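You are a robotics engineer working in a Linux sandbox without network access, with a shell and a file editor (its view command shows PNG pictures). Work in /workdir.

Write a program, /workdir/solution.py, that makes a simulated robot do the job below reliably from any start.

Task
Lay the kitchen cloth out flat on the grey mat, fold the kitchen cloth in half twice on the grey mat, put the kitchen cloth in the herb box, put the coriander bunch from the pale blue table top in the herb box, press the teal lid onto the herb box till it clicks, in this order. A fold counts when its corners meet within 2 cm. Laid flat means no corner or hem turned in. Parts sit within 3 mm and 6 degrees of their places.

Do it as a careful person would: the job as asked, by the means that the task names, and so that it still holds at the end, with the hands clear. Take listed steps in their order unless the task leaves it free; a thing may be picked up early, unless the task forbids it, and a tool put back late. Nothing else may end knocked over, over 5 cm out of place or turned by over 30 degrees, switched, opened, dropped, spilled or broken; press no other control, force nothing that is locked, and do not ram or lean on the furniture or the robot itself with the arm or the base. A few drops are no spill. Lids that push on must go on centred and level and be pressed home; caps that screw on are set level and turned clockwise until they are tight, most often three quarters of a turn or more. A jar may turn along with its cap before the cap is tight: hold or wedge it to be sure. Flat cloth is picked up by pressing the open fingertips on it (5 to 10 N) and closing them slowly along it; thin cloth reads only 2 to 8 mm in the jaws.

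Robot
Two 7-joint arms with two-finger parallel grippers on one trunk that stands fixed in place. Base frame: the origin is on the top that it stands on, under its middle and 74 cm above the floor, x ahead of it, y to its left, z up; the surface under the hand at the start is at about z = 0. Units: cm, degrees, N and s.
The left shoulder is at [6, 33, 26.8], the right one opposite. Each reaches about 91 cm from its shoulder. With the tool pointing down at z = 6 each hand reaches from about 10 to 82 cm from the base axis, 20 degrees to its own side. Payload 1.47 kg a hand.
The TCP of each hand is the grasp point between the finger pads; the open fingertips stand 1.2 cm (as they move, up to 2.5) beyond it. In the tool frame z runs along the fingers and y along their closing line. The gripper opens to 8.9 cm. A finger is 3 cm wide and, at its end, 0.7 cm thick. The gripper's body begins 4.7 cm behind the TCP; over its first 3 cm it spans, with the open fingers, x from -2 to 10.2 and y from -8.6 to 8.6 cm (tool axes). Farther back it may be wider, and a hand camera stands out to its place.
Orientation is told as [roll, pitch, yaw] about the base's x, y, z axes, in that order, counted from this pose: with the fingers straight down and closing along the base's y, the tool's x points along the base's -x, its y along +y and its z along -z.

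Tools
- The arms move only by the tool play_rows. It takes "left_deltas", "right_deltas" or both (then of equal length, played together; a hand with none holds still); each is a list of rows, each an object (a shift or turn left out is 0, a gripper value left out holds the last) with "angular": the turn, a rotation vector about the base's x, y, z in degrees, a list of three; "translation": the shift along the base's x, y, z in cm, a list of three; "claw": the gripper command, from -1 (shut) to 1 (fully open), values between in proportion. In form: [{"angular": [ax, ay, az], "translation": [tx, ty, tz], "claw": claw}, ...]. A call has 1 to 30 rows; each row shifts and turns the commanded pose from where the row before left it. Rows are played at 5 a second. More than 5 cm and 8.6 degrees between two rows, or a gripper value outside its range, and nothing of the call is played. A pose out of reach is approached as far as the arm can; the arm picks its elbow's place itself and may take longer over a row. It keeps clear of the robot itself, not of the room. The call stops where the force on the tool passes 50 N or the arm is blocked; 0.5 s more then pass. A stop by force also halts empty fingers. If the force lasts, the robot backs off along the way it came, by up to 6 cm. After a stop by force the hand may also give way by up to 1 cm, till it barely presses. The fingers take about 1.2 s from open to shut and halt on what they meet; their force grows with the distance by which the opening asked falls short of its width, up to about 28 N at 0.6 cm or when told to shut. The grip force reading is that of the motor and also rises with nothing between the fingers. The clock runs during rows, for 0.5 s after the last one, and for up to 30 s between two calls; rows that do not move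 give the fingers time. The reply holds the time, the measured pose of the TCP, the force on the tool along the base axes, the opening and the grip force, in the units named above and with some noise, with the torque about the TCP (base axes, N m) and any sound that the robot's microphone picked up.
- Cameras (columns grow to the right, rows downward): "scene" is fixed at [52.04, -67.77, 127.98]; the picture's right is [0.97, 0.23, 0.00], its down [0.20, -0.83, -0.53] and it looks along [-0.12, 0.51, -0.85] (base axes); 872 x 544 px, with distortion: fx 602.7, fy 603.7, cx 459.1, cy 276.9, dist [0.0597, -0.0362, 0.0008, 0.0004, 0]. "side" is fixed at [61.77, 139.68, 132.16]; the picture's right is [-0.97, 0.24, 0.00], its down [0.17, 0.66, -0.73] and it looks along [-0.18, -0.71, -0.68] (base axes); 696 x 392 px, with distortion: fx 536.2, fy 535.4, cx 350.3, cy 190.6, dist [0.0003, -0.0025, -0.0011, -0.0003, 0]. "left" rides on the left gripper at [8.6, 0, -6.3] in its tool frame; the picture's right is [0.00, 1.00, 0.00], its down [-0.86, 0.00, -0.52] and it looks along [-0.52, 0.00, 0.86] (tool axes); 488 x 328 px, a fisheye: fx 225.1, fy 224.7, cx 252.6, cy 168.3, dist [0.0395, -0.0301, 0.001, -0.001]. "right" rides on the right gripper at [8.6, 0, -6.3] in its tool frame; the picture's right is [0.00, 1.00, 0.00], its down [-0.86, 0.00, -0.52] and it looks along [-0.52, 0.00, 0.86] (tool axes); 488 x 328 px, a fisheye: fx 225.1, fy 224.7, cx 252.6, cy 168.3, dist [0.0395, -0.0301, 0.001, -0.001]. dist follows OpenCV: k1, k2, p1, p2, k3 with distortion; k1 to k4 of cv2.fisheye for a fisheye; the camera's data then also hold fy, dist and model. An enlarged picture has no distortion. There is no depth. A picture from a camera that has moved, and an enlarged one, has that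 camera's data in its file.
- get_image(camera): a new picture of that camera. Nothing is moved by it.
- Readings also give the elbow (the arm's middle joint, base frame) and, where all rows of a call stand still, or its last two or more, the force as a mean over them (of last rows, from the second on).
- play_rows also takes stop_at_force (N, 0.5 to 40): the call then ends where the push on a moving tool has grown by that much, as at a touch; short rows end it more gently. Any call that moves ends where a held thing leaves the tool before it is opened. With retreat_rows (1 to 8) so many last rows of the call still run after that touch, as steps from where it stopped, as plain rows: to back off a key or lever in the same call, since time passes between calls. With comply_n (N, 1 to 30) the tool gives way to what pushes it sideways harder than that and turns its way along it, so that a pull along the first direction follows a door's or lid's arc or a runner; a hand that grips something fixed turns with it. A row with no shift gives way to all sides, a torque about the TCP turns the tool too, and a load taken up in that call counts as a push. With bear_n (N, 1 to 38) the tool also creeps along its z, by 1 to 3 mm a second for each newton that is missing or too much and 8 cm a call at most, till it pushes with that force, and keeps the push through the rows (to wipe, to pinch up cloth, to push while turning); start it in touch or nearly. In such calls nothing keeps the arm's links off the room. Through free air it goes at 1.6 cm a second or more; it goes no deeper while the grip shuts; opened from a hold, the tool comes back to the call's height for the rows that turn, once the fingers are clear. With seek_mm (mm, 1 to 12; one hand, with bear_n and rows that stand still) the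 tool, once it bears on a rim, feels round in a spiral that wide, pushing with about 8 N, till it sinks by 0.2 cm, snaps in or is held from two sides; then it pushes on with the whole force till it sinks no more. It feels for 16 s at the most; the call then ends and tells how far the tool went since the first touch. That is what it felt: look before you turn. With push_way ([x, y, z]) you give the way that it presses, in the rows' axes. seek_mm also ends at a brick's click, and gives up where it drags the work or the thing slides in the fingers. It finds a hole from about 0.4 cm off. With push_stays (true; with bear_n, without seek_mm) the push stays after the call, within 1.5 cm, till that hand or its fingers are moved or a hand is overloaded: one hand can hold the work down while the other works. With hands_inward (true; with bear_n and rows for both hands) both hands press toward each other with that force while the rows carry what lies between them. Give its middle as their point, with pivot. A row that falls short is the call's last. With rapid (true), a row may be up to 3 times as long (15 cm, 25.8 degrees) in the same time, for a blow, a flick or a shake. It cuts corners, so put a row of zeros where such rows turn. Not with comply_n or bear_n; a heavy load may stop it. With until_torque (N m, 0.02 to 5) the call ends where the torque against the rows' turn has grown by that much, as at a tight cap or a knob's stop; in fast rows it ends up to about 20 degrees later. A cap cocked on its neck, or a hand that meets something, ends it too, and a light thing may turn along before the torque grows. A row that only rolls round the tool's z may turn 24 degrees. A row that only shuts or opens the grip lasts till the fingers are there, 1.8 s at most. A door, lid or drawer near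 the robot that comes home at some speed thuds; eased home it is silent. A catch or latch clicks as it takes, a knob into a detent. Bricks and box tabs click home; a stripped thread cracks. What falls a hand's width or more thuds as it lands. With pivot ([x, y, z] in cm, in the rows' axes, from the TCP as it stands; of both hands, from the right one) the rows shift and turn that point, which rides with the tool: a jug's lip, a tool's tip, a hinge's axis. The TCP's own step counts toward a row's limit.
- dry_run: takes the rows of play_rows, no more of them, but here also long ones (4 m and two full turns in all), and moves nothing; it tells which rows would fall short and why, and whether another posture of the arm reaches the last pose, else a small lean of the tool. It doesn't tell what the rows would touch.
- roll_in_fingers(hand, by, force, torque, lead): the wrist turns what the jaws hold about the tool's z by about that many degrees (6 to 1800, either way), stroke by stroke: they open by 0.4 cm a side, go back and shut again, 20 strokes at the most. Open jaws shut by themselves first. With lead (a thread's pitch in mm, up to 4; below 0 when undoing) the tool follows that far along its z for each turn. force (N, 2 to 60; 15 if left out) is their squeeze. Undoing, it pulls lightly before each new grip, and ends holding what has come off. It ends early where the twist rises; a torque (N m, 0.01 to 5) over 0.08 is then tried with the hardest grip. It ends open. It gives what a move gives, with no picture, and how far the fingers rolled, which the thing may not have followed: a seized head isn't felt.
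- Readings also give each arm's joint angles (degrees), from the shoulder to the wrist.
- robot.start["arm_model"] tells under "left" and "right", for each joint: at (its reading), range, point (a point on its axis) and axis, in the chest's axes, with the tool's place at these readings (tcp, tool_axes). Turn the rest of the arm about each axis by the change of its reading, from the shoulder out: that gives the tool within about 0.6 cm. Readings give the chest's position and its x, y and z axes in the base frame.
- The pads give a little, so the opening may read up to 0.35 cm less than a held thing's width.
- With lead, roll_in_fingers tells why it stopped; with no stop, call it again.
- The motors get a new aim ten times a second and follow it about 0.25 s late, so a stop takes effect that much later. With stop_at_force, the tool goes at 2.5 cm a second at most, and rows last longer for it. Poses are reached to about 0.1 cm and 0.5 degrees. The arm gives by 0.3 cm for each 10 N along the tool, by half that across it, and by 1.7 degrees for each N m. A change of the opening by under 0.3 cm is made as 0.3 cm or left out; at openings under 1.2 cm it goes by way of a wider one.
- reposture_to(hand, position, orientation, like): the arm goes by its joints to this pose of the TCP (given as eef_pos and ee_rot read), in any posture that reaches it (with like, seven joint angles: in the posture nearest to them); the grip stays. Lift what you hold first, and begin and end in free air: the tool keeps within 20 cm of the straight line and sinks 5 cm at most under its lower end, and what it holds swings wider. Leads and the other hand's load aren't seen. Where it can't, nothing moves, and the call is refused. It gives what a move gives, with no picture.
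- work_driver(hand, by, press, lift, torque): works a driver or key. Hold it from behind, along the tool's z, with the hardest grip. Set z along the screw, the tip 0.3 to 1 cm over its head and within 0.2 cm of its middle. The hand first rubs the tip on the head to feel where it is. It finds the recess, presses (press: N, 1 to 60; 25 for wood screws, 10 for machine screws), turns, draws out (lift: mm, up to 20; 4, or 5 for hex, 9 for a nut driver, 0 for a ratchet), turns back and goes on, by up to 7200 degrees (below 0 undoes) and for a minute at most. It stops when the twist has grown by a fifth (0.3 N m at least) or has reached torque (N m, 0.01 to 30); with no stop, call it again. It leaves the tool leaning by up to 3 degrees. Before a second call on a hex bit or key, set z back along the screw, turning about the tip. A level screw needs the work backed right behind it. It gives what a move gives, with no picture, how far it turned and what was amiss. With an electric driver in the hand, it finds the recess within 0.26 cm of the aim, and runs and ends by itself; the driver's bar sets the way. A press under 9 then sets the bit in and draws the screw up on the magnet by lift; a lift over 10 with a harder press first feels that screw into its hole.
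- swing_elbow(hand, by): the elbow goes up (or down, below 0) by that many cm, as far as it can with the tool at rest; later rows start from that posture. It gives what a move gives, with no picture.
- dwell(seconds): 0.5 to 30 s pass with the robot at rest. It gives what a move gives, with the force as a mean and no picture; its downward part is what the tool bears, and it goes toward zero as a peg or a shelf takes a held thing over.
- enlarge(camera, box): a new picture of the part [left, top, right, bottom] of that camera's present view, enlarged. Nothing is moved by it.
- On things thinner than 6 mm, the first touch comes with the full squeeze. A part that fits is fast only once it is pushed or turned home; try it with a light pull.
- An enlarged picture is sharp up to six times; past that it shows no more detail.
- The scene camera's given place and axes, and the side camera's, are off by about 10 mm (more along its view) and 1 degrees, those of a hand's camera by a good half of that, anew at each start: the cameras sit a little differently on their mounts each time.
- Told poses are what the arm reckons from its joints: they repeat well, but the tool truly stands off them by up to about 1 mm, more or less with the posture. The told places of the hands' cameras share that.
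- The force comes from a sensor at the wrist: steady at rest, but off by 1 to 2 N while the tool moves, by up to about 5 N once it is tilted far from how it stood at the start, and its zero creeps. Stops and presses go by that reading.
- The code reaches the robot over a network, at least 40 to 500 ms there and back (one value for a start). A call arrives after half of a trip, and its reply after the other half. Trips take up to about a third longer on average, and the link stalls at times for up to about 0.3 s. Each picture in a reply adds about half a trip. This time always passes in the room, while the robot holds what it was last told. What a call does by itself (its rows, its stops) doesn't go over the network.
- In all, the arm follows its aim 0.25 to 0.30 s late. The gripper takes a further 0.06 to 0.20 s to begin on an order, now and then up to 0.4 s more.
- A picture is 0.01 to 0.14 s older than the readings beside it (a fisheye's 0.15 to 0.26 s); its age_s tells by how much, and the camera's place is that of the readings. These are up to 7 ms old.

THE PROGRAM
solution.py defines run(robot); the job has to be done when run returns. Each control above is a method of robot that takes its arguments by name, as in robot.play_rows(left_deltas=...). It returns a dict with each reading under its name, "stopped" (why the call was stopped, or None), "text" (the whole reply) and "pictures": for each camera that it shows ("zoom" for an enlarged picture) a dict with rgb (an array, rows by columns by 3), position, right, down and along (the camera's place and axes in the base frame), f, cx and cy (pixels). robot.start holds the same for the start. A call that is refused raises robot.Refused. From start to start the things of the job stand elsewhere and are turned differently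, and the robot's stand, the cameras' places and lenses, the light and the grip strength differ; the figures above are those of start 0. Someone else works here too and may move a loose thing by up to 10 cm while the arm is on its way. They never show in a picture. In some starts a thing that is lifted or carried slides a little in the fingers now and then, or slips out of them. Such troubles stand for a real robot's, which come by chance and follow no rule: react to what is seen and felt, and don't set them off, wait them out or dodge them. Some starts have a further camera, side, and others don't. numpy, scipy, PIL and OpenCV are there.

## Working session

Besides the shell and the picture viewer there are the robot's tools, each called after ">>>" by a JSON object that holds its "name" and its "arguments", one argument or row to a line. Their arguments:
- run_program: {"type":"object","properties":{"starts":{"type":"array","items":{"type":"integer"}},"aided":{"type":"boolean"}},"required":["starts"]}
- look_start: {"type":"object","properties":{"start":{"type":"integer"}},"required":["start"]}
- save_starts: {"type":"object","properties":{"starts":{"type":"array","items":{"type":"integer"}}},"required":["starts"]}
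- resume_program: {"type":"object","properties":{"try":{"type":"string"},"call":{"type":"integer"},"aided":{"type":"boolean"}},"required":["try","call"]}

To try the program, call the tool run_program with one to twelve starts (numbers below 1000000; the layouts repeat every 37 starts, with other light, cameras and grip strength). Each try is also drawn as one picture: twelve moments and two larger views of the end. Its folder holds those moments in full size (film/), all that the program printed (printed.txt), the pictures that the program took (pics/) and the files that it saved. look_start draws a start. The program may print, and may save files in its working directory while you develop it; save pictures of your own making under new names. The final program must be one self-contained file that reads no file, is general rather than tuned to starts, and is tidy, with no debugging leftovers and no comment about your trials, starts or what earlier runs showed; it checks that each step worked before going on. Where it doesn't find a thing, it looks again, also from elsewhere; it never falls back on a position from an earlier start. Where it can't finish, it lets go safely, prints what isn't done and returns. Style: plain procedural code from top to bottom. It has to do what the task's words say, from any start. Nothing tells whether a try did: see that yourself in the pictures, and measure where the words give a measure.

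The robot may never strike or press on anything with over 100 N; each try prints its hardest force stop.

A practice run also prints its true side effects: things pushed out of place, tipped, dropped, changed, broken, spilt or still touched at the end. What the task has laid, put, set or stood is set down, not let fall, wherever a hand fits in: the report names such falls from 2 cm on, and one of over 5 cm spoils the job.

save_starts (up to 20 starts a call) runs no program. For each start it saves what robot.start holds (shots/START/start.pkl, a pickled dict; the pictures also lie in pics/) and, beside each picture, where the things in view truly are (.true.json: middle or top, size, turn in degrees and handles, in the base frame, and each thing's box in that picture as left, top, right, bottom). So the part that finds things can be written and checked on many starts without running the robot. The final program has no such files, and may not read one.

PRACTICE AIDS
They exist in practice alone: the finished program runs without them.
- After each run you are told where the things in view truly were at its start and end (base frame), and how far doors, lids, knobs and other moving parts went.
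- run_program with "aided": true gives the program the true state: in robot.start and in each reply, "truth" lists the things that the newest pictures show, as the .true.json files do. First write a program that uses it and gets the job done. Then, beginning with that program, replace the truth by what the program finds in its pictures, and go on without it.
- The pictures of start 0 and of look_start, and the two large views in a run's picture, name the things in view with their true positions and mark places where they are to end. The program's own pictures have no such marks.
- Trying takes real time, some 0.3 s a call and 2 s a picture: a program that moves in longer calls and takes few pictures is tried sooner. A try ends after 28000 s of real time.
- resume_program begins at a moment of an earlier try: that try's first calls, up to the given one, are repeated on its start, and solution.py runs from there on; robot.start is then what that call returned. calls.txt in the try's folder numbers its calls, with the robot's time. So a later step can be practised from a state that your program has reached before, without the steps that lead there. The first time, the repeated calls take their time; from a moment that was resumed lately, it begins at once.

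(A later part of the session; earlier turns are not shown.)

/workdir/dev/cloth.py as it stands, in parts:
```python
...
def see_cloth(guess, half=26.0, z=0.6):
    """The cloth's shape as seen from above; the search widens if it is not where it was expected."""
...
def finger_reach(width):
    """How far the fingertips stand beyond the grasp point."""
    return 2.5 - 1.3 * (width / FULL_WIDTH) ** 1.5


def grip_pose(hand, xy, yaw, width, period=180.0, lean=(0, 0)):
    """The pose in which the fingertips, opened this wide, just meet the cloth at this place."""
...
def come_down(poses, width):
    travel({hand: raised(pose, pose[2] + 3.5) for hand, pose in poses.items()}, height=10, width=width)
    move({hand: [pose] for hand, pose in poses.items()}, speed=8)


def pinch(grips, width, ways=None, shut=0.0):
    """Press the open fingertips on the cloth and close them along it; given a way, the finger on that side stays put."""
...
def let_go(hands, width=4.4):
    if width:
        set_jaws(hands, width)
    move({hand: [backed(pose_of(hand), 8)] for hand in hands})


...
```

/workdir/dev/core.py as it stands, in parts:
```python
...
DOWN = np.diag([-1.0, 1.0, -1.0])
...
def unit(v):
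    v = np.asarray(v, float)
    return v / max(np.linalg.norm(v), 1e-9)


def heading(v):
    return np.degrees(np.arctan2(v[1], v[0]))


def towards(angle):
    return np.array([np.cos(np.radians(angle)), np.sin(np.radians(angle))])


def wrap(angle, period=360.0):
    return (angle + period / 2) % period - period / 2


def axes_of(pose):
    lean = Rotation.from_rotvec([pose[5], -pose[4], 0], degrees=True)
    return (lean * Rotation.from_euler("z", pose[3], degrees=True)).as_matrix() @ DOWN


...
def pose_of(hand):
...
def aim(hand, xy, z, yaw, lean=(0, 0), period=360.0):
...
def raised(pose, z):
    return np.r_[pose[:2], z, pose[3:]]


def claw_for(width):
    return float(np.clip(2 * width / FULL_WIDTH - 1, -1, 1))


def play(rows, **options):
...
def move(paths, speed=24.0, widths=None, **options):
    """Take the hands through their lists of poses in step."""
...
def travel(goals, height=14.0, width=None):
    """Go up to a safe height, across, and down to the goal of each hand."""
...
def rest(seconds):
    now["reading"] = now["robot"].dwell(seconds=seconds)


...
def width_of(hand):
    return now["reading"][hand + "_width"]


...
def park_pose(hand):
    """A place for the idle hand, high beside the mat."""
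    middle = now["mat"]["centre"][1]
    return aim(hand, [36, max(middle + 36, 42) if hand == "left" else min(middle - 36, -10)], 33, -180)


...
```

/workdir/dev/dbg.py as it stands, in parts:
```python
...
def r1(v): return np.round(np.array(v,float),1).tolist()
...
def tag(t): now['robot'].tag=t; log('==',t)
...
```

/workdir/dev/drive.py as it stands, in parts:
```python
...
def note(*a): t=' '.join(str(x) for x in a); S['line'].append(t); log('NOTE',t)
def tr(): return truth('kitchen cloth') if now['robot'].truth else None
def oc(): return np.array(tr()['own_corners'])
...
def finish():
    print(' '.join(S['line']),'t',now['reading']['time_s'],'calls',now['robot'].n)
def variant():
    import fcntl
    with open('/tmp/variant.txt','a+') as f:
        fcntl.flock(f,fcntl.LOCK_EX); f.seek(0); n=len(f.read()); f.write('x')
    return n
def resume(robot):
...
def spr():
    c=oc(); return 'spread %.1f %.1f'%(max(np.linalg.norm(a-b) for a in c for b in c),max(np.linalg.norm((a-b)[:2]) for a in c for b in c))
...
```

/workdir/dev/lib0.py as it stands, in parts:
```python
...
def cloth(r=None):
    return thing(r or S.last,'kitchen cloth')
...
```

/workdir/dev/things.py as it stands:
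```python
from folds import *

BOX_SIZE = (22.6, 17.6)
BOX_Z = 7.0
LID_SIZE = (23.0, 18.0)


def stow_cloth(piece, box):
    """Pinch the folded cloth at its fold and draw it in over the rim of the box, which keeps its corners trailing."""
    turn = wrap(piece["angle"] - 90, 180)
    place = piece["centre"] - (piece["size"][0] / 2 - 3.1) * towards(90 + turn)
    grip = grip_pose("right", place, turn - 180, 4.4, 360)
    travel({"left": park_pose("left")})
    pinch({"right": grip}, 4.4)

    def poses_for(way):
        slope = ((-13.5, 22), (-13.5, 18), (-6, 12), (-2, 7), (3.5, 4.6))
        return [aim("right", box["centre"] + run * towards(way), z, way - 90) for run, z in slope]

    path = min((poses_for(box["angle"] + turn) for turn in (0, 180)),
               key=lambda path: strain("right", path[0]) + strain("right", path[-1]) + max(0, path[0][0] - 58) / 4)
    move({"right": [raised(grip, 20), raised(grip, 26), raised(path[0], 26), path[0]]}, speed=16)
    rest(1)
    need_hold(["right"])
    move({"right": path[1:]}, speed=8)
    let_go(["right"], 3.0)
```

>>> {"name": "resume_program", "arguments": {
  "try": "098_start5",
  "call": 98,
  "aided": true
}}

```text
start 5: the program ran to its end; ended at 274 s after 18 calls; force stops 2, the hardest at 50 N; side effects: none; picture: runs/111_start5/film.png
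truly, at the start (base frame, cm): kitchen cloth middle [21.6, 44.0, 1.8], its own corners [[18.4, 34.1, 0.3], [28.0, 36.6, 0.1], [23.1, 52.3, 0.2], [15.6, 43.4, 0.3]], 26% lying open; grey mat top [36.4, 8.0, 0.3], turned -90.0 degrees; herb box top [50.5, -28.6, 0.4], turned -165.0 degrees; coriander bunch middle [24.8, -31.5, 1.7], turned -65.0 degrees; herb box middle [50.5, -28.6, 3.5], turned -165.0 degrees; herb box lid middle [60.4, 42.6, 1.8], turned 97.0 degrees; rack post middle [40.4, -45.0, 10.1], turned -90.0 degrees; rack post middle [34.4, -45.0, 10.1], turned -90.0 degrees; rack post middle [28.4, -45.0, 10.1], turned -90.0 degrees
truly, at the end (base frame, cm): kitchen cloth middle [35.9, 11.8, 0.8], its own corners [[29.4, 4.6, 1.0], [29.3, 4.9, 1.0], [30.2, 3.4, 0.4], [31.3, 6.6, 0.4]], 26% lying open; grey mat top [36.4, 8.0, 0.3], turned -90.0 degrees; herb box top [50.5, -28.6, 0.4], turned -165.0 degrees; coriander bunch middle [24.8, -31.5, 1.7], turned -65.0 degrees; herb box middle [50.5, -28.6, 3.5], turned -165.0 degrees; herb box lid middle [60.4, 42.6, 1.8], turned 97.0 degrees; rack post middle [34.4, -45.0, 10.1], turned -90.0 degrees; rack post middle [40.4, -45.0, 10.1], turned -90.0 degrees; rack post middle [28.4, -45.0, 10.1], turned -90.0 degrees; rack post middle [22.4, -45.0, 10.1], turned -90.0 degrees; post holder middle [31.4, -45.0, 1.8], turned -90.0 degrees; yellow basket middle [33.4, -59.5, 3.1], turned 0.0 degrees
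8.9 0 45 [0.51] [[-0.1, -0.1, 0.2], [-0.2, -0.5, 0.0]] [32.4, 12.9] p 0.41 0.41 0.41 [[-7.1, -1.1, -14.1], [-6.8, -0.9, -14.1], [-6.0, 1.8, -15.9], [-5.7, 3.4, -14.3]] spread 3.3 3.3 [0.26] spread 3.4 3.4 [[-0.7, -0.3, 0.3], [-0.8, 0.0, 0.3], [0.1, -1.5, -0.3], [1.2, 1.7, -0.3]] [16.6, 13.0] 2.7 t 273.5 calls 15
```

```bash
cd /workdir; python dev/show.py 110+111 w 6 420
```

```text
(no output)
```

View /tmp/m.png

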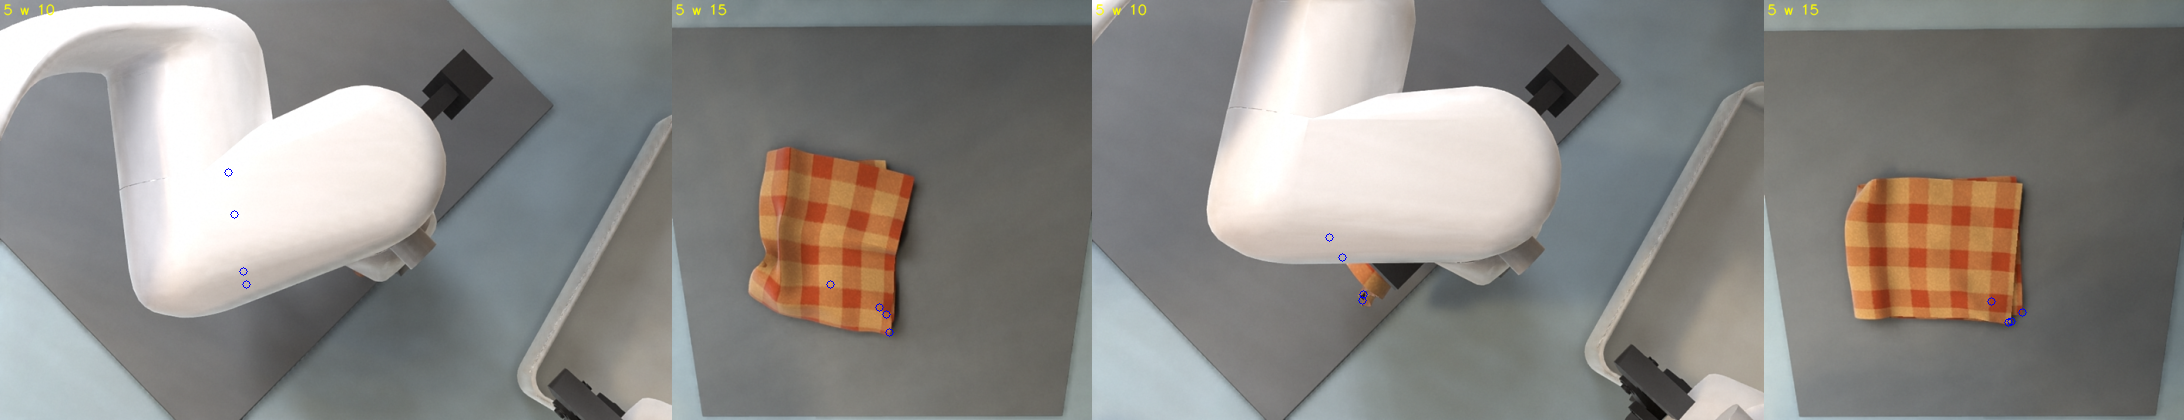

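```bash
cd /workdir; rm -f /tmp/variant.txt; cat > solution.py <<'E'
import sys; sys.path.insert(0,'/workdir/dev')
from drive import *
def tip_pose(xy,z,yaw,lean):
    p=aim('left',xy,z+2.5,yaw,lean); p[:3]=np.r_[xy,z]-finger_reach(0)*axes_of(p)[:,2]; return p
def run(robot):
    m=resume(robot); v=variant(); W,off,lean0=[(8.9,0,0),(8.9,0,25),(8.9,-2,15),(8.9,-3.5,15)][v%4]; note(W,off,lean0)
    box=cloth.see_cloth(m)['box']; a=90+wrap(box['angle']-90,180); half=box['size'][0]/2; hang=half-W/2
    u=towards(a); c=box['centre']+off*towards(a-90)
    g=grip_pose('left',c,a-270,W,360)
    cloth.pinch({'left':g},W); w=lambda:note(width_of('left'))
    s=m-[0,16]; y=np.array([0,1.])
    move({'left':[tip_pose(c,hang+6,g[3],(0,0)),tip_pose(s,hang+5,-180,-lean0*y)]},speed=10); rest(1); w(); note(r1(oc()-pose_of('left')[:3]))
    move({'left':[tip_pose(s+run*y,z,-180,-lean*y) for run,z,lean in((1,hang+3,lean0),(7,hang+.3,lean0),(19,hang-1.5,lean0))]},speed=14); note(r1(oc()-pose_of('left')[:3]))
    move({'left':[tip_pose(s+run*y,z,-180,-lean*y) for run,z,lean in((26,4.2,30),(30,1.5,50))]},speed=14)
    let_go(['left'],2.0); tag('w'); sh=cloth.see_cloth(m+[0,8],16); note(spr(),r1(oc()-oc().mean(0)),r1(sh['box']['size']),tr()['top_z']); finish()
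E
```

```text
(no output)
```

>>> {"name": "resume_program", "arguments": {
  "try": "098_start5",
  "call": 98,
  "aided": true
}}

```text
start 5: the program ran to its end; ended at 275 s after 17 calls; force stops 0; side effects: none; picture: runs/112_start5/film.png
truly, at the start (base frame, cm): kitchen cloth middle [21.6, 44.0, 1.8], its own corners [[18.4, 34.1, 0.3], [28.0, 36.6, 0.1], [23.1, 52.3, 0.2], [15.6, 43.4, 0.3]], 26% lying open; grey mat top [36.4, 8.0, 0.3], turned -90.0 degrees; herb box top [50.5, -28.6, 0.4], turned -165.0 degrees; coriander bunch middle [24.8, -31.5, 1.7], turned -65.0 degrees; herb box middle [50.5, -28.6, 3.5], turned -165.0 degrees; herb box lid middle [60.4, 42.6, 1.8], turned 97.0 degrees; rack post middle [40.4, -45.0, 10.1], turned -90.0 degrees; rack post middle [34.4, -45.0, 10.1], turned -90.0 degrees; rack post middle [28.4, -45.0, 10.1], turned -90.0 degrees
truly, at the end (base frame, cm): kitchen cloth middle [36.1, 17.5, 0.8], its own corners [[30.8, 9.7, 1.2], [31.2, 9.3, 1.1], [29.0, 10.1, 0.5], [29.2, 10.9, 0.4]], 27% lying open; grey mat top [36.4, 8.0, 0.3], turned -90.0 degrees; herb box top [50.5, -28.6, 0.4], turned -165.0 degrees; coriander bunch middle [24.8, -31.5, 1.7], turned -65.0 degrees; herb box middle [50.5, -28.6, 3.5], turned -165.0 degrees; herb box lid middle [60.4, 42.6, 1.8], turned 97.0 degrees; rack post middle [34.4, -45.0, 10.1], turned -90.0 degrees; rack post middle [40.4, -45.0, 10.1], turned -90.0 degrees; rack post middle [28.4, -45.0, 10.1], turned -90.0 degrees; rack post middle [22.4, -45.0, 10.1], turned -90.0 degrees; post holder middle [31.4, -45.0, 1.8], turned -90.0 degrees; yellow basket middle [33.4, -59.5, 3.1], turned 0.0 degrees
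8.9 0 0 [0.51] p 0.41 0.41 [[-5.8, -1.6, -14.7], [-4.8, -1.7, -15.2], [-6.2, 2.4, -15.4], [-5.8, 3.0, -14.5]] [[-6.0, -5.5, -12.2], [-5.3, -5.7, -12.3], [-7.3, -3.3, -12.3], [-7.0, -2.0, -12.3]] [0.27] spread 2.7 2.6 [[0.8, -0.3, 0.4], [1.1, -0.7, 0.3], [-1.1, 0.1, -0.3], [-0.9, 0.9, -0.4]] [16.2, 13.7] 2.5 t 274.0 calls 15
```

>>> {"name": "resume_program", "arguments": {
  "try": "098_start5",
  "call": 98,
  "aided": true
}}

```text
start 5: the program ran to its end; ended at 275 s after 17 calls; force stops 0; side effects: none; picture: runs/113_start5/film.png
truly, at the start (base frame, cm): kitchen cloth middle [21.6, 44.0, 1.8], its own corners [[18.4, 34.1, 0.3], [28.0, 36.6, 0.1], [23.1, 52.3, 0.2], [15.6, 43.4, 0.3]], 26% lying open; grey mat top [36.4, 8.0, 0.3], turned -90.0 degrees; herb box top [50.5, -28.6, 0.4], turned -165.0 degrees; coriander bunch middle [24.8, -31.5, 1.7], turned -65.0 degrees; herb box middle [50.5, -28.6, 3.5], turned -165.0 degrees; herb box lid middle [60.4, 42.6, 1.8], turned 97.0 degrees; rack post middle [40.4, -45.0, 10.1], turned -90.0 degrees; rack post middle [34.4, -45.0, 10.1], turned -90.0 degrees; rack post middle [28.4, -45.0, 10.1], turned -90.0 degrees
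truly, at the end (base frame, cm): kitchen cloth middle [36.0, 17.4, 0.9], its own corners [[30.3, 9.8, 1.2], [30.8, 9.5, 1.1], [29.5, 9.5, 0.4], [29.4, 10.8, 0.4]], 26% lying open; grey mat top [36.4, 8.0, 0.3], turned -90.0 degrees; herb box top [50.5, -28.6, 0.4], turned -165.0 degrees; coriander bunch middle [24.8, -31.5, 1.7], turned -65.0 degrees; herb box middle [50.5, -28.6, 3.5], turned -165.0 degrees; herb box lid middle [60.4, 42.6, 1.8], turned 97.0 degrees; rack post middle [34.4, -45.0, 10.1], turned -90.0 degrees; rack post middle [40.4, -45.0, 10.1], turned -90.0 degrees; rack post middle [28.4, -45.0, 10.1], turned -90.0 degrees; rack post middle [22.4, -45.0, 10.1], turned -90.0 degrees; post holder middle [31.4, -45.0, 1.8], turned -90.0 degrees; yellow basket middle [33.4, -59.5, 3.1], turned 0.0 degrees
8.9 0 25 [0.51] p 0.41 0.41 [[-5.6, -2.4, -14.4], [-4.9, -2.6, -14.8], [-5.9, -0.5, -15.9], [-5.6, 0.6, -14.8]] [[-6.2, -6.4, -11.8], [-5.5, -6.8, -11.9], [-6.7, -6.5, -12.2], [-6.7, -4.6, -12.2]] [0.26] spread 2.0 1.9 [[0.3, -0.1, 0.4], [0.8, -0.4, 0.3], [-0.5, -0.4, -0.4], [-0.6, 0.9, -0.4]] [16.3, 13.3] 2.9 t 274.8 calls 15
```

>>> {"name": "resume_program", "arguments": {
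  "try": "098_start5",
  "call": 98,
  "aided": true
}}

```text
start 5: the program ran to its end; ended at 277 s after 17 calls; force stops 0; side effects: none; picture: runs/114_start5/film.png
truly, at the start (base frame, cm): kitchen cloth middle [21.6, 44.0, 1.8], its own corners [[18.4, 34.1, 0.3], [28.0, 36.6, 0.1], [23.1, 52.3, 0.2], [15.6, 43.4, 0.3]], 26% lying open; grey mat top [36.4, 8.0, 0.3], turned -90.0 degrees; herb box top [50.5, -28.6, 0.4], turned -165.0 degrees; coriander bunch middle [24.8, -31.5, 1.7], turned -65.0 degrees; herb box middle [50.5, -28.6, 3.5], turned -165.0 degrees; herb box lid middle [60.4, 42.6, 1.8], turned 97.0 degrees; rack post middle [40.4, -45.0, 10.1], turned -90.0 degrees; rack post middle [34.4, -45.0, 10.1], turned -90.0 degrees; rack post middle [28.4, -45.0, 10.1], turned -90.0 degrees
truly, at the end (base frame, cm): kitchen cloth middle [37.5, 17.2, 0.8], its own corners [[30.9, 10.3, 1.1], [31.3, 9.9, 1.0], [31.6, 8.9, 0.4], [31.1, 10.9, 0.4]], 25% lying open; grey mat top [36.4, 8.0, 0.3], turned -90.0 degrees; herb box top [50.5, -28.6, 0.4], turned -165.0 degrees; coriander bunch middle [24.8, -31.5, 1.7], turned -65.0 degrees; herb box middle [50.5, -28.6, 3.5], turned -165.0 degrees; herb box lid middle [60.4, 42.6, 1.8], turned 97.0 degrees; rack post middle [34.4, -45.0, 10.1], turned -90.0 degrees; rack post middle [40.4, -45.0, 10.1], turned -90.0 degrees; rack post middle [28.4, -45.0, 10.1], turned -90.0 degrees; rack post middle [22.4, -45.0, 10.1], turned -90.0 degrees; post holder middle [31.4, -45.0, 1.8], turned -90.0 degrees; yellow basket middle [33.4, -59.5, 3.1], turned 0.0 degrees
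8.9 -2 15 [0.51] p 0.41 0.41 [[-5.7, -1.6, -13.7], [-4.7, -1.9, -14.5], [-4.3, 0.0, -16.0], [-4.1, 2.1, -14.2]] [[-6.0, -4.9, -12.0], [-5.5, -5.3, -12.0], [-5.3, -6.3, -12.3], [-5.5, -3.8, -12.3]] [0.25] spread 2.1 2.1 [[-0.3, 0.3, 0.4], [0.1, -0.1, 0.3], [0.4, -1.1, -0.3], [-0.1, 0.9, -0.3]] [16.1, 13.0] 3.2 t 276.5 calls 15
```

>>> {"name": "resume_program", "arguments": {
  "try": "098_start5",
  "call": 98,
  "aided": true
}}

```text
start 5: the program ran to its end; ended at 274 s after 17 calls; force stops 0; side effects: none; picture: runs/115_start5/film.png
truly, at the start (base frame, cm): kitchen cloth middle [21.6, 44.0, 1.8], its own corners [[18.4, 34.1, 0.3], [28.0, 36.6, 0.1], [23.1, 52.3, 0.2], [15.6, 43.4, 0.3]], 26% lying open; grey mat top [36.4, 8.0, 0.3], turned -90.0 degrees; herb box top [50.5, -28.6, 0.4], turned -165.0 degrees; coriander bunch middle [24.8, -31.5, 1.7], turned -65.0 degrees; herb box middle [50.5, -28.6, 3.5], turned -165.0 degrees; herb box lid middle [60.4, 42.6, 1.8], turned 97.0 degrees; rack post middle [40.4, -45.0, 10.1], turned -90.0 degrees; rack post middle [34.4, -45.0, 10.1], turned -90.0 degrees; rack post middle [28.4, -45.0, 10.1], turned -90.0 degrees
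truly, at the end (base frame, cm): kitchen cloth middle [39.0, 17.2, 0.9], its own corners [[32.5, 10.3, 1.1], [33.3, 9.6, 1.2], [32.9, 8.9, 0.4], [31.7, 11.3, 0.4]], 26% lying open; grey mat top [36.4, 8.0, 0.3], turned -90.0 degrees; herb box top [50.5, -28.6, 0.4], turned -165.0 degrees; coriander bunch middle [24.8, -31.5, 1.7], turned -65.0 degrees; herb box middle [50.5, -28.6, 3.5], turned -165.0 degrees; herb box lid middle [60.4, 42.6, 1.8], turned 97.0 degrees; rack post middle [34.4, -45.0, 10.1], turned -90.0 degrees; rack post middle [40.4, -45.0, 10.1], turned -90.0 degrees; rack post middle [28.4, -45.0, 10.1], turned -90.0 degrees; rack post middle [22.4, -45.0, 10.1], turned -90.0 degrees; post holder middle [31.4, -45.0, 1.8], turned -90.0 degrees; yellow basket middle [33.4, -59.5, 3.1], turned 0.0 degrees
8.9 -3.5 15 [0.51] p 0.63 0.59 [[-4.4, -1.9, -13.7], [-3.2, -2.2, -14.6], [-4.0, -1.1, -15.5], [-4.0, 0.5, -14.0]] [[-4.5, -5.4, -11.9], [-3.8, -6.3, -11.9], [-4.2, -6.6, -12.2], [-4.9, -3.1, -12.2]] [0.26] spread 2.7 2.7 [[-0.1, 0.3, 0.3], [0.7, -0.4, 0.4], [0.3, -1.1, -0.4], [-0.9, 1.3, -0.4]] [16.0, 13.3] 3.5 t 273.6 calls 15
```

```bash
cd /workdir; python dev/show.py 112+113+114+115 w 6 420
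```

```text
(no output)
```

View /tmp/m.png

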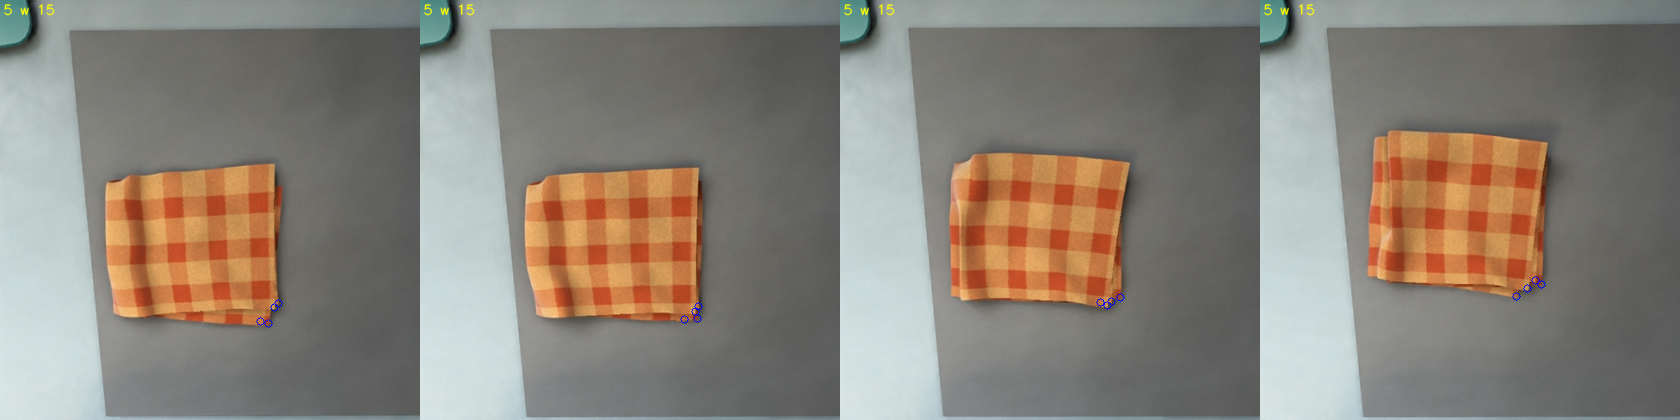

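```bash
cd /workdir; rm -f /tmp/variant.txt; cat > solution.py <<'E'
import sys; sys.path.insert(0,'/workdir/dev')
from drive import *
def run(robot):
    m=resume(robot); v=variant(); R=now['robot']
    c0=oc(); a=(c0[0,:2]+c0[3,:2])/2; b=(c0[1,:2]+c0[2,:2])/2; u=unit(a-b); n=np.array([u[1],-u[0]]); mid=(a+b)/2
    W,F,inset,N=[(8.9,22,1.8,6),(8.9,10,3.3,6),(8.9,10,1.8,20),(7.8,10,1.8,6),(8.9,10,4.9,6),(8.9,10,0.5,6)][v]; note(W,F,inset,N)
    g=grip_pose('right',mid+inset*n,heading(n)-180,W,360)
    travel({'left':park_pose('left')})
    come_down({'right':g},W); play({'right':[STILL]*2},bear_n=F)
    play({'right':[{"claw":claw_for(s),"translation":[0,0,0.001]} for s in np.linspace(W,0,N+1)[1:]]+[STILL]},bear_n=F)
    d=np.abs((oc()-c0)[:,:2]@u); note('w',width_of('right'),r1(d),'d%.2f'%((d[2]+d[3]-d[0]-d[1])/2))
    p=pose_of('right'); move({'right':[raised(p,20)]},speed=12); rest(1); d=np.linalg.norm(oc()-pose_of('right')[:3],axis=1); note('w',width_of('right'),r1(d),'d%.2f'%((d[0]+d[1]-d[2]-d[3])/2),r1(oc()-pose_of('right')[:3])); finish()
E
```

```text
(no output)
```

>>> {"name": "resume_program", "arguments": {
  "try": "099_start5",
  "call": 133,
  "aided": true
}}

```text
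start 5: the program ran to its end; ended at 383 s after 11 calls; force stops 0; side effects: hb cloth is still touched; picture: runs/116_start5/film.png
truly, at the start (base frame, cm): kitchen cloth middle [21.6, 44.0, 1.8], its own corners [[18.4, 34.1, 0.3], [28.0, 36.6, 0.1], [23.1, 52.3, 0.2], [15.6, 43.4, 0.3]], 26% lying open; grey mat top [36.4, 8.0, 0.3], turned -90.0 degrees; herb box top [50.5, -28.6, 0.4], turned -165.0 degrees; coriander bunch middle [24.8, -31.5, 1.7], turned -65.0 degrees; herb box middle [50.5, -28.6, 3.5], turned -165.0 degrees; herb box lid middle [60.4, 42.6, 1.8], turned 97.0 degrees; rack post middle [40.4, -45.0, 10.1], turned -90.0 degrees; rack post middle [34.4, -45.0, 10.1], turned -90.0 degrees; rack post middle [28.4, -45.0, 10.1], turned -90.0 degrees
truly, at the end (base frame, cm): kitchen cloth middle [36.3, 10.2, 6.1], its own corners [[29.5, 19.3, 0.4], [29.5, 2.3, 0.4], [30.6, 12.4, 6.7], [31.4, 11.4, 7.5]], 29% lying open; grey mat top [36.4, 8.0, 0.3], turned -90.0 degrees; herb box top [50.5, -28.6, 0.4], turned -165.0 degrees; coriander bunch middle [24.8, -31.5, 1.7], turned -65.0 degrees; herb box middle [50.5, -28.6, 3.5], turned -165.0 degrees; herb box lid middle [60.4, 42.6, 1.8], turned 97.0 degrees
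8.9 22 1.8 6 w 8.03 [4.4, 5.4, 5.4, 4.5] d0.05 w 1.15 [21.8, 21.6, 13.7, 12.6] d8.51 [[-3.8, 8.8, -19.6], [-3.8, -8.2, -19.6], [-2.7, 2.0, -13.3], [-1.9, 0.9, -12.5]] t 383.2 calls 9
```

>>> {"name": "resume_program", "arguments": {
  "try": "099_start5",
  "call": 133,
  "aided": true
}}

```text
start 5: the program ran to its end; ended at 355 s after 10 calls; force stops 0; side effects: hb cloth is still touched; picture: runs/117_start5/film.png
truly, at the start (base frame, cm): kitchen cloth middle [21.6, 44.0, 1.8], its own corners [[18.4, 34.1, 0.3], [28.0, 36.6, 0.1], [23.1, 52.3, 0.2], [15.6, 43.4, 0.3]], 26% lying open; grey mat top [36.4, 8.0, 0.3], turned -90.0 degrees; herb box top [50.5, -28.6, 0.4], turned -165.0 degrees; coriander bunch middle [24.8, -31.5, 1.7], turned -65.0 degrees; herb box middle [50.5, -28.6, 3.5], turned -165.0 degrees; herb box lid middle [60.4, 42.6, 1.8], turned 97.0 degrees; rack post middle [40.4, -45.0, 10.1], turned -90.0 degrees; rack post middle [34.4, -45.0, 10.1], turned -90.0 degrees; rack post middle [28.4, -45.0, 10.1], turned -90.0 degrees
truly, at the end (base frame, cm): kitchen cloth middle [36.5, 8.7, 12.4], its own corners [[30.6, 10.2, 7.2], [31.0, 9.6, 7.4], [30.3, 8.9, 7.8], [30.8, 10.3, 9.0]], 11% lying open; grey mat top [36.4, 8.0, 0.3], turned -90.0 degrees; herb box top [50.5, -28.6, 0.4], turned -165.0 degrees; coriander bunch middle [24.8, -31.5, 1.7], turned -65.0 degrees; herb box middle [50.5, -28.6, 3.5], turned -165.0 degrees; herb box lid middle [60.4, 42.6, 1.8], turned 97.0 degrees
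8.9 10 3.3 6 w 0.44 [3.8, 5.4, 5.6, 4.1] d0.25 w 0.44 [12.8, 12.5, 12.4, 11.0] d0.93 [[-4.1, 0.0, -12.1], [-3.8, -0.4, -11.9], [-4.4, -1.2, -11.5], [-3.9, 0.2, -10.3]] t 355.0 calls 8
```

>>> {"name": "resume_program", "arguments": {
  "try": "099_start5",
  "call": 133,
  "aided": true
}}

```text
start 5: the program ran to its end; ended at 359 s after 10 calls; force stops 0; side effects: hb cloth is still touched; picture: runs/118_start5/film.png
truly, at the start (base frame, cm): kitchen cloth middle [21.6, 44.0, 1.8], its own corners [[18.4, 34.1, 0.3], [28.0, 36.6, 0.1], [23.1, 52.3, 0.2], [15.6, 43.4, 0.3]], 26% lying open; grey mat top [36.4, 8.0, 0.3], turned -90.0 degrees; herb box top [50.5, -28.6, 0.4], turned -165.0 degrees; coriander bunch middle [24.8, -31.5, 1.7], turned -65.0 degrees; herb box middle [50.5, -28.6, 3.5], turned -165.0 degrees; herb box lid middle [60.4, 42.6, 1.8], turned 97.0 degrees; rack post middle [40.4, -45.0, 10.1], turned -90.0 degrees; rack post middle [34.4, -45.0, 10.1], turned -90.0 degrees; rack post middle [28.4, -45.0, 10.1], turned -90.0 degrees
truly, at the end (base frame, cm): kitchen cloth middle [35.7, 8.6, 12.1], its own corners [[29.7, 10.7, 7.7], [31.1, 10.0, 7.5], [30.1, 8.9, 8.0], [29.9, 11.0, 9.5]], 12% lying open; grey mat top [36.4, 8.0, 0.3], turned -90.0 degrees; herb box top [50.5, -28.6, 0.4], turned -165.0 degrees; coriander bunch middle [24.8, -31.5, 1.7], turned -65.0 degrees; herb box middle [50.5, -28.6, 3.5], turned -165.0 degrees; herb box lid middle [60.4, 42.6, 1.8], turned 97.0 degrees
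8.9 10 1.8 20 w 0.93 [4.1, 4.7, 5.1, 4.2] d0.25 w 0.48 [12.3, 12.1, 11.9, 10.5] d0.98 [[-3.5, 0.5, -11.8], [-2.1, -0.1, -12.0], [-3.1, -1.3, -11.5], [-3.3, 0.7, -10.0]] t 358.6 calls 8
```

>>> {"name": "resume_program", "arguments": {
  "try": "099_start5",
  "call": 133,
  "aided": true
}}

```text
start 5: the program ran to its end; ended at 355 s after 10 calls; force stops 0; side effects: hb cloth is still touched; picture: runs/119_start5/film.png
truly, at the start (base frame, cm): kitchen cloth middle [21.6, 44.0, 1.8], its own corners [[18.4, 34.1, 0.3], [28.0, 36.6, 0.1], [23.1, 52.3, 0.2], [15.6, 43.4, 0.3]], 26% lying open; grey mat top [36.4, 8.0, 0.3], turned -90.0 degrees; herb box top [50.5, -28.6, 0.4], turned -165.0 degrees; coriander bunch middle [24.8, -31.5, 1.7], turned -65.0 degrees; herb box middle [50.5, -28.6, 3.5], turned -165.0 degrees; herb box lid middle [60.4, 42.6, 1.8], turned 97.0 degrees; rack post middle [40.4, -45.0, 10.1], turned -90.0 degrees; rack post middle [34.4, -45.0, 10.1], turned -90.0 degrees; rack post middle [28.4, -45.0, 10.1], turned -90.0 degrees
truly, at the end (base frame, cm): kitchen cloth middle [35.6, 9.0, 10.8], its own corners [[30.3, 10.8, 4.3], [30.9, 10.0, 7.6], [30.0, 7.8, 8.1], [29.8, 10.7, 8.2]], 11% lying open; grey mat top [36.4, 8.0, 0.3], turned -90.0 degrees; herb box top [50.5, -28.6, 0.4], turned -165.0 degrees; coriander bunch middle [24.8, -31.5, 1.7], turned -65.0 degrees; herb box middle [50.5, -28.6, 3.5], turned -165.0 degrees; herb box lid middle [60.4, 42.6, 1.8], turned 97.0 degrees
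7.8 10 1.8 6 w 0.37 [1.9, 4.0, 4.8, 3.7] d1.30 w 0.37 [15.6, 12.1, 12.0, 11.8] d1.97 [[-2.9, 0.5, -15.3], [-2.3, -0.1, -11.9], [-3.2, -2.3, -11.3], [-3.4, 0.5, -11.3]] t 354.8 calls 8
```

>>> {"name": "resume_program", "arguments": {
  "try": "099_start5",
  "call": 133,
  "aided": true
}}

```text
start 5: the program ran to its end; ended at 355 s after 10 calls; force stops 0; side effects: hb cloth is still touched; picture: runs/120_start5/film.png
truly, at the start (base frame, cm): kitchen cloth middle [21.6, 44.0, 1.8], its own corners [[18.4, 34.1, 0.3], [28.0, 36.6, 0.1], [23.1, 52.3, 0.2], [15.6, 43.4, 0.3]], 26% lying open; grey mat top [36.4, 8.0, 0.3], turned -90.0 degrees; herb box top [50.5, -28.6, 0.4], turned -165.0 degrees; coriander bunch middle [24.8, -31.5, 1.7], turned -65.0 degrees; herb box middle [50.5, -28.6, 3.5], turned -165.0 degrees; herb box lid middle [60.4, 42.6, 1.8], turned 97.0 degrees; rack post middle [40.4, -45.0, 10.1], turned -90.0 degrees; rack post middle [34.4, -45.0, 10.1], turned -90.0 degrees; rack post middle [28.4, -45.0, 10.1], turned -90.0 degrees
truly, at the end (base frame, cm): kitchen cloth middle [38.0, 10.8, 13.1], its own corners [[31.5, 11.0, 6.9], [31.8, 9.9, 7.0], [31.6, 8.9, 7.3], [31.9, 13.4, 9.4]], 10% lying open; grey mat top [36.4, 8.0, 0.3], turned -90.0 degrees; herb box top [50.5, -28.6, 0.4], turned -165.0 degrees; coriander bunch middle [24.8, -31.5, 1.7], turned -65.0 degrees; herb box middle [50.5, -28.6, 3.5], turned -165.0 degrees; herb box lid middle [60.4, 42.6, 1.8], turned 97.0 degrees
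8.9 10 4.9 6 w 0.7 [3.5, 4.6, 5.2, 3.8] d0.45 w 0.44 [13.5, 13.3, 13.1, 11.5] d1.08 [[-4.8, 0.8, -12.6], [-4.5, -0.2, -12.5], [-4.7, -1.2, -12.2], [-4.3, 3.4, -10.1]] t 355.0 calls 8
```

```bash
cd /workdir; rm -f /tmp/variant.txt; cat > solution.py <<'E'
import sys; sys.path.insert(0,'/workdir/dev')
from drive import *
def tip_pose(xy,z,yaw,roll,lean):
    ax=(Rotation.from_euler('x',-lean,degrees=True)*Rotation.from_euler('y',-roll,degrees=True)*Rotation.from_euler('z',yaw,degrees=True)).as_matrix()@DOWN
    f=ax[:,2]; ln=unit(f[:2])*np.degrees(np.arccos(-f[2])); rest_=Rotation.from_rotvec([ln[1],-ln[0],0],degrees=True).inv().as_matrix()@ax@DOWN
    p=aim('left',xy,z+2.5,heading(rest_[:,0]),ln); p[:3]=np.r_[xy,z]-finger_reach(0)*axes_of(p)[:,2]; return p
def run(robot):
    m=resume(robot); v=variant(); W,off,roll,lean0=[(4.4,4.2,0,20),(4.4,4.2,30,20),(8.9,4.2,25,20),(8.9,2,12,20)][v%4]; note(W,off,roll,lean0)
    box=cloth.see_cloth(m)['box']; a=90+wrap(box['angle']-90,180); half=box['size'][0]/2; hang=np.hypot(half-W/2,(6.4+off)*.8)-.9
    u=towards(a); c=box['centre']+off*towards(a-90)
    g=grip_pose('left',c,a-270,W,360)
    cloth.pinch({'left':g},W); w=lambda:note(width_of('left'))
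    s=m-[0,16]; y=np.array([0,1.])
    move({'left':[tip_pose(c,hang+6,g[3],roll,0),tip_pose(s,hang+5,-180,roll,lean0)]},speed=10); rest(1); w(); note(r1(oc()-pose_of('left')[:3]))
    move({'left':[tip_pose(s+run*y,z,-180,roll,lean) for run,z,lean in((1,hang+3,lean0),(7,hang+.3,lean0),(18,hang-1.5,lean0))]},speed=14); note(r1(oc()-pose_of('left')[:3]))
    move({'left':[tip_pose(s+run*y,z,-180,roll*k,lean) for run,z,lean,k in((27,4.2,30,1),(31,1.8,50,.8))]},speed=14)
    let_go(['left'],2.0); tag('w'); sh=cloth.see_cloth(m+[0,8],16); note(spr(),r1(oc()-oc().mean(0)),r1(sh['box']['size']),tr()['top_z']); finish()
E
cd dev; python - <<'E'
import numpy as np
from core import *
for lean,roll in((20,0),(0,30)):
    ax=(Rotation.from_euler('x',-lean,degrees=True)*Rotation.from_euler('y',-roll,degrees=True)).as_matrix()@DOWN; print(ax[:,2])
E
```

```text
[ 0.         -0.34202014 -0.93969262]
[ 0.5        0.        -0.8660254]
```

>>> {"name": "resume_program", "arguments": {
  "try": "098_start5",
  "call": 98,
  "aided": true
}}

```text
start 5: the program ran to its end; ended at 279 s after 17 calls; force stops 0; side effects: none; picture: runs/121_start5/film.png
truly, at the start (base frame, cm): kitchen cloth middle [21.6, 44.0, 1.8], its own corners [[18.4, 34.1, 0.3], [28.0, 36.6, 0.1], [23.1, 52.3, 0.2], [15.6, 43.4, 0.3]], 26% lying open; grey mat top [36.4, 8.0, 0.3], turned -90.0 degrees; herb box top [50.5, -28.6, 0.4], turned -165.0 degrees; coriander bunch middle [24.8, -31.5, 1.7], turned -65.0 degrees; herb box middle [50.5, -28.6, 3.5], turned -165.0 degrees; herb box lid middle [60.4, 42.6, 1.8], turned 97.0 degrees; rack post middle [40.4, -45.0, 10.1], turned -90.0 degrees; rack post middle [34.4, -45.0, 10.1], turned -90.0 degrees; rack post middle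 [28.4, -45.0, 10.1], turned -90.0 degrees
truly, at the end (base frame, cm): kitchen cloth middle [35.3, 14.3, 1.0], its own corners [[29.5, 6.5, 0.7], [34.7, 4.0, 1.1], [43.4, 4.0, 0.4], [32.4, 12.9, 0.4]], 34% lying open; grey mat top [36.4, 8.0, 0.3], turned -90.0 degrees; herb box top [50.5, -28.6, 0.4], turned -165.0 degrees; coriander bunch middle [24.8, -31.5, 1.7], turned -65.0 degrees; herb box middle [50.5, -28.6, 3.5], turned -165.0 degrees; herb box lid middle [60.4, 42.6, 1.8], turned 97.0 degrees; rack post middle [34.4, -45.0, 10.1], turned -90.0 degrees; rack post middle [40.4, -45.0, 10.1], turned -90.0 degrees; rack post middle [28.4, -45.0, 10.1], turned -90.0 degrees; rack post middle [22.4, -45.0, 10.1], turned -90.0 degrees; post holder middle [31.4, -45.0, 1.8], turned -90.0 degrees; yellow basket middle [33.4, -59.5, 3.1], turned 0.0 degrees
4.4 4.2 0 20 [0.51] p 0.63 0.18 [[-4.8, -1.1, -19.3], [-0.9, -3.1, -21.4], [4.7, 0.5, -21.8], [-4.7, 3.2, -18.7]] [[-7.7, -6.8, -16.0], [-3.3, -10.5, -15.2], [5.6, -12.1, -16.0], [-2.5, -0.0, -16.0]] [0.34] spread 14.1 14.1 [[-5.5, -0.3, 0.0], [-0.3, -2.8, 0.5], [8.4, -2.8, -0.2], [-2.6, 6.1, -0.2]] [19.8, 14.4] 3.3 t 278.7 calls 15
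```

>>> {"name": "resume_program", "arguments": {
  "try": "098_start5",
  "call": 98,
  "aided": true
}}

```text
start 5: the program ran to its end; ended at 280 s after 17 calls; force stops 0; side effects: none; picture: runs/122_start5/film.png
truly, at the start (base frame, cm): kitchen cloth middle [21.6, 44.0, 1.8], its own corners [[18.4, 34.1, 0.3], [28.0, 36.6, 0.1], [23.1, 52.3, 0.2], [15.6, 43.4, 0.3]], 26% lying open; grey mat top [36.4, 8.0, 0.3], turned -90.0 degrees; herb box top [50.5, -28.6, 0.4], turned -165.0 degrees; coriander bunch middle [24.8, -31.5, 1.7], turned -65.0 degrees; herb box middle [50.5, -28.6, 3.5], turned -165.0 degrees; herb box lid middle [60.4, 42.6, 1.8], turned 97.0 degrees; rack post middle [40.4, -45.0, 10.1], turned -90.0 degrees; rack post middle [34.4, -45.0, 10.1], turned -90.0 degrees; rack post middle [28.4, -45.0, 10.1], turned -90.0 degrees
truly, at the end (base frame, cm): kitchen cloth middle [35.3, 14.1, 1.2], its own corners [[30.6, 5.8, 0.4], [33.3, 4.5, 1.3], [35.4, 4.0, 0.4], [33.7, 5.6, 0.4]], 29% lying open; grey mat top [36.4, 8.0, 0.3], turned -90.0 degrees; herb box top [50.5, -28.6, 0.4], turned -165.0 degrees; coriander bunch middle [24.8, -31.5, 1.7], turned -65.0 degrees; herb box middle [50.5, -28.6, 3.5], turned -165.0 degrees; herb box lid middle [60.4, 42.6, 1.8], turned 97.0 degrees; rack post middle [34.4, -45.0, 10.1], turned -90.0 degrees; rack post middle [40.4, -45.0, 10.1], turned -90.0 degrees; rack post middle [28.4, -45.0, 10.1], turned -90.0 degrees; rack post middle [22.4, -45.0, 10.1], turned -90.0 degrees; post holder middle [31.4, -45.0, 1.8], turned -90.0 degrees; yellow basket middle [33.4, -59.5, 3.1], turned 0.0 degrees
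4.4 4.2 30 20 [0.51] p 0.55 0.18 [[-1.3, -3.7, -20.4], [1.2, -2.6, -21.1], [2.0, 1.1, -21.6], [0.2, 2.5, -20.1]] [[-3.0, -11.5, -15.7], [0.4, -11.5, -14.9], [1.0, -10.2, -15.7], [-1.0, -7.9, -15.7]] [0.29] spread 5.1 5.1 [[-2.6, 0.8, -0.2], [0.0, -0.5, 0.7], [2.1, -1.0, -0.2], [0.5, 0.6, -0.2]] [17.7, 13.6] 3.0 t 279.3 calls 15
```

>>> {"name": "resume_program", "arguments": {
  "try": "098_start5",
  "call": 98,
  "aided": true
}}

```text
start 5: the program ran to its end; ended at 275 s after 17 calls; force stops 0; side effects: none; picture: runs/123_start5/film.png
truly, at the start (base frame, cm): kitchen cloth middle [21.6, 44.0, 1.8], its own corners [[18.4, 34.1, 0.3], [28.0, 36.6, 0.1], [23.1, 52.3, 0.2], [15.6, 43.4, 0.3]], 26% lying open; grey mat top [36.4, 8.0, 0.3], turned -90.0 degrees; herb box top [50.5, -28.6, 0.4], turned -165.0 degrees; coriander bunch middle [24.8, -31.5, 1.7], turned -65.0 degrees; herb box middle [50.5, -28.6, 3.5], turned -165.0 degrees; herb box lid middle [60.4, 42.6, 1.8], turned 97.0 degrees; rack post middle [40.4, -45.0, 10.1], turned -90.0 degrees; rack post middle [34.4, -45.0, 10.1], turned -90.0 degrees; rack post middle [28.4, -45.0, 10.1], turned -90.0 degrees
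truly, at the end (base frame, cm): kitchen cloth middle [33.8, 17.5, 0.8], its own corners [[29.8, 8.4, 1.2], [30.1, 8.1, 1.1], [30.9, 8.1, 0.4], [30.3, 9.4, 0.4]], 26% lying open; grey mat top [36.4, 8.0, 0.3], turned -90.0 degrees; herb box top [50.5, -28.6, 0.4], turned -165.0 degrees; coriander bunch middle [24.8, -31.5, 1.7], turned -65.0 degrees; herb box middle [50.5, -28.6, 3.5], turned -165.0 degrees; herb box lid middle [60.4, 42.6, 1.8], turned 97.0 degrees; rack post middle [34.4, -45.0, 10.1], turned -90.0 degrees; rack post middle [40.4, -45.0, 10.1], turned -90.0 degrees; rack post middle [28.4, -45.0, 10.1], turned -90.0 degrees; rack post middle [22.4, -45.0, 10.1], turned -90.0 degrees; post holder middle [31.4, -45.0, 1.8], turned -90.0 degrees; yellow basket middle [33.4, -59.5, 3.1], turned 0.0 degrees
8.9 4.2 25 20 [0.51] p 0.67 0.63 [[-3.3, -3.3, -17.7], [-2.8, -3.2, -17.8], [-2.0, -1.8, -18.2], [-2.0, 0.2, -17.9]] [[-4.2, -8.8, -13.3], [-3.4, -8.6, -13.5], [-2.6, -8.4, -13.8], [-3.6, -5.8, -13.8]] [0.26] spread 1.5 1.4 [[-0.5, -0.1, 0.4], [-0.2, -0.4, 0.3], [0.6, -0.4, -0.4], [0.0, 0.9, -0.4]] [16.1, 13.4] 3.2 t 274.4 calls 15
```

>>> {"name": "resume_program", "arguments": {
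  "try": "098_start5",
  "call": 98,
  "aided": true
}}

```text
start 5: the program ran to its end; ended at 279 s after 17 calls; force stops 0; side effects: none; picture: runs/124_start5/film.png
truly, at the start (base frame, cm): kitchen cloth middle [21.6, 44.0, 1.8], its own corners [[18.4, 34.1, 0.3], [28.0, 36.6, 0.1], [23.1, 52.3, 0.2], [15.6, 43.4, 0.3]], 26% lying open; grey mat top [36.4, 8.0, 0.3], turned -90.0 degrees; herb box top [50.5, -28.6, 0.4], turned -165.0 degrees; coriander bunch middle [24.8, -31.5, 1.7], turned -65.0 degrees; herb box middle [50.5, -28.6, 3.5], turned -165.0 degrees; herb box lid middle [60.4, 42.6, 1.8], turned 97.0 degrees; rack post middle [40.4, -45.0, 10.1], turned -90.0 degrees; rack post middle [34.4, -45.0, 10.1], turned -90.0 degrees; rack post middle [28.4, -45.0, 10.1], turned -90.0 degrees
truly, at the end (base frame, cm): kitchen cloth middle [34.8, 18.0, 0.9], its own corners [[29.6, 9.9, 1.3], [30.2, 9.5, 1.2], [30.6, 8.6, 0.4], [30.9, 12.4, 0.4]], 26% lying open; grey mat top [36.4, 8.0, 0.3], turned -90.0 degrees; herb box top [50.5, -28.6, 0.4], turned -165.0 degrees; coriander bunch middle [24.8, -31.5, 1.7], turned -65.0 degrees; herb box middle [50.5, -28.6, 3.5], turned -165.0 degrees; herb box lid middle [60.4, 42.6, 1.8], turned 97.0 degrees; rack post middle [34.4, -45.0, 10.1], turned -90.0 degrees; rack post middle [40.4, -45.0, 10.1], turned -90.0 degrees; rack post middle [28.4, -45.0, 10.1], turned -90.0 degrees; rack post middle [22.4, -45.0, 10.1], turned -90.0 degrees; post holder middle [31.4, -45.0, 1.8], turned -90.0 degrees; yellow basket middle [33.4, -59.5, 3.1], turned 0.0 degrees
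8.9 2 12 20 [0.51] p 0.59 0.41 [[-5.0, -2.1, -15.8], [-4.3, -2.3, -16.3], [-3.7, -0.8, -17.7], [-4.2, 0.7, -16.2]] [[-5.7, -7.9, -12.8], [-4.8, -8.1, -12.9], [-4.3, -8.8, -13.0], [-4.3, -3.6, -13.0]] [0.26] spread 3.8 3.8 [[-0.7, -0.2, 0.5], [-0.1, -0.6, 0.4], [0.3, -1.5, -0.4], [0.6, 2.3, -0.4]] [16.6, 13.0] 3.4 t 278.3 calls 15
```

```bash
cd /workdir; python dev/show.py 121+122+123+124 w 6 420
```

```text
(no output)
```

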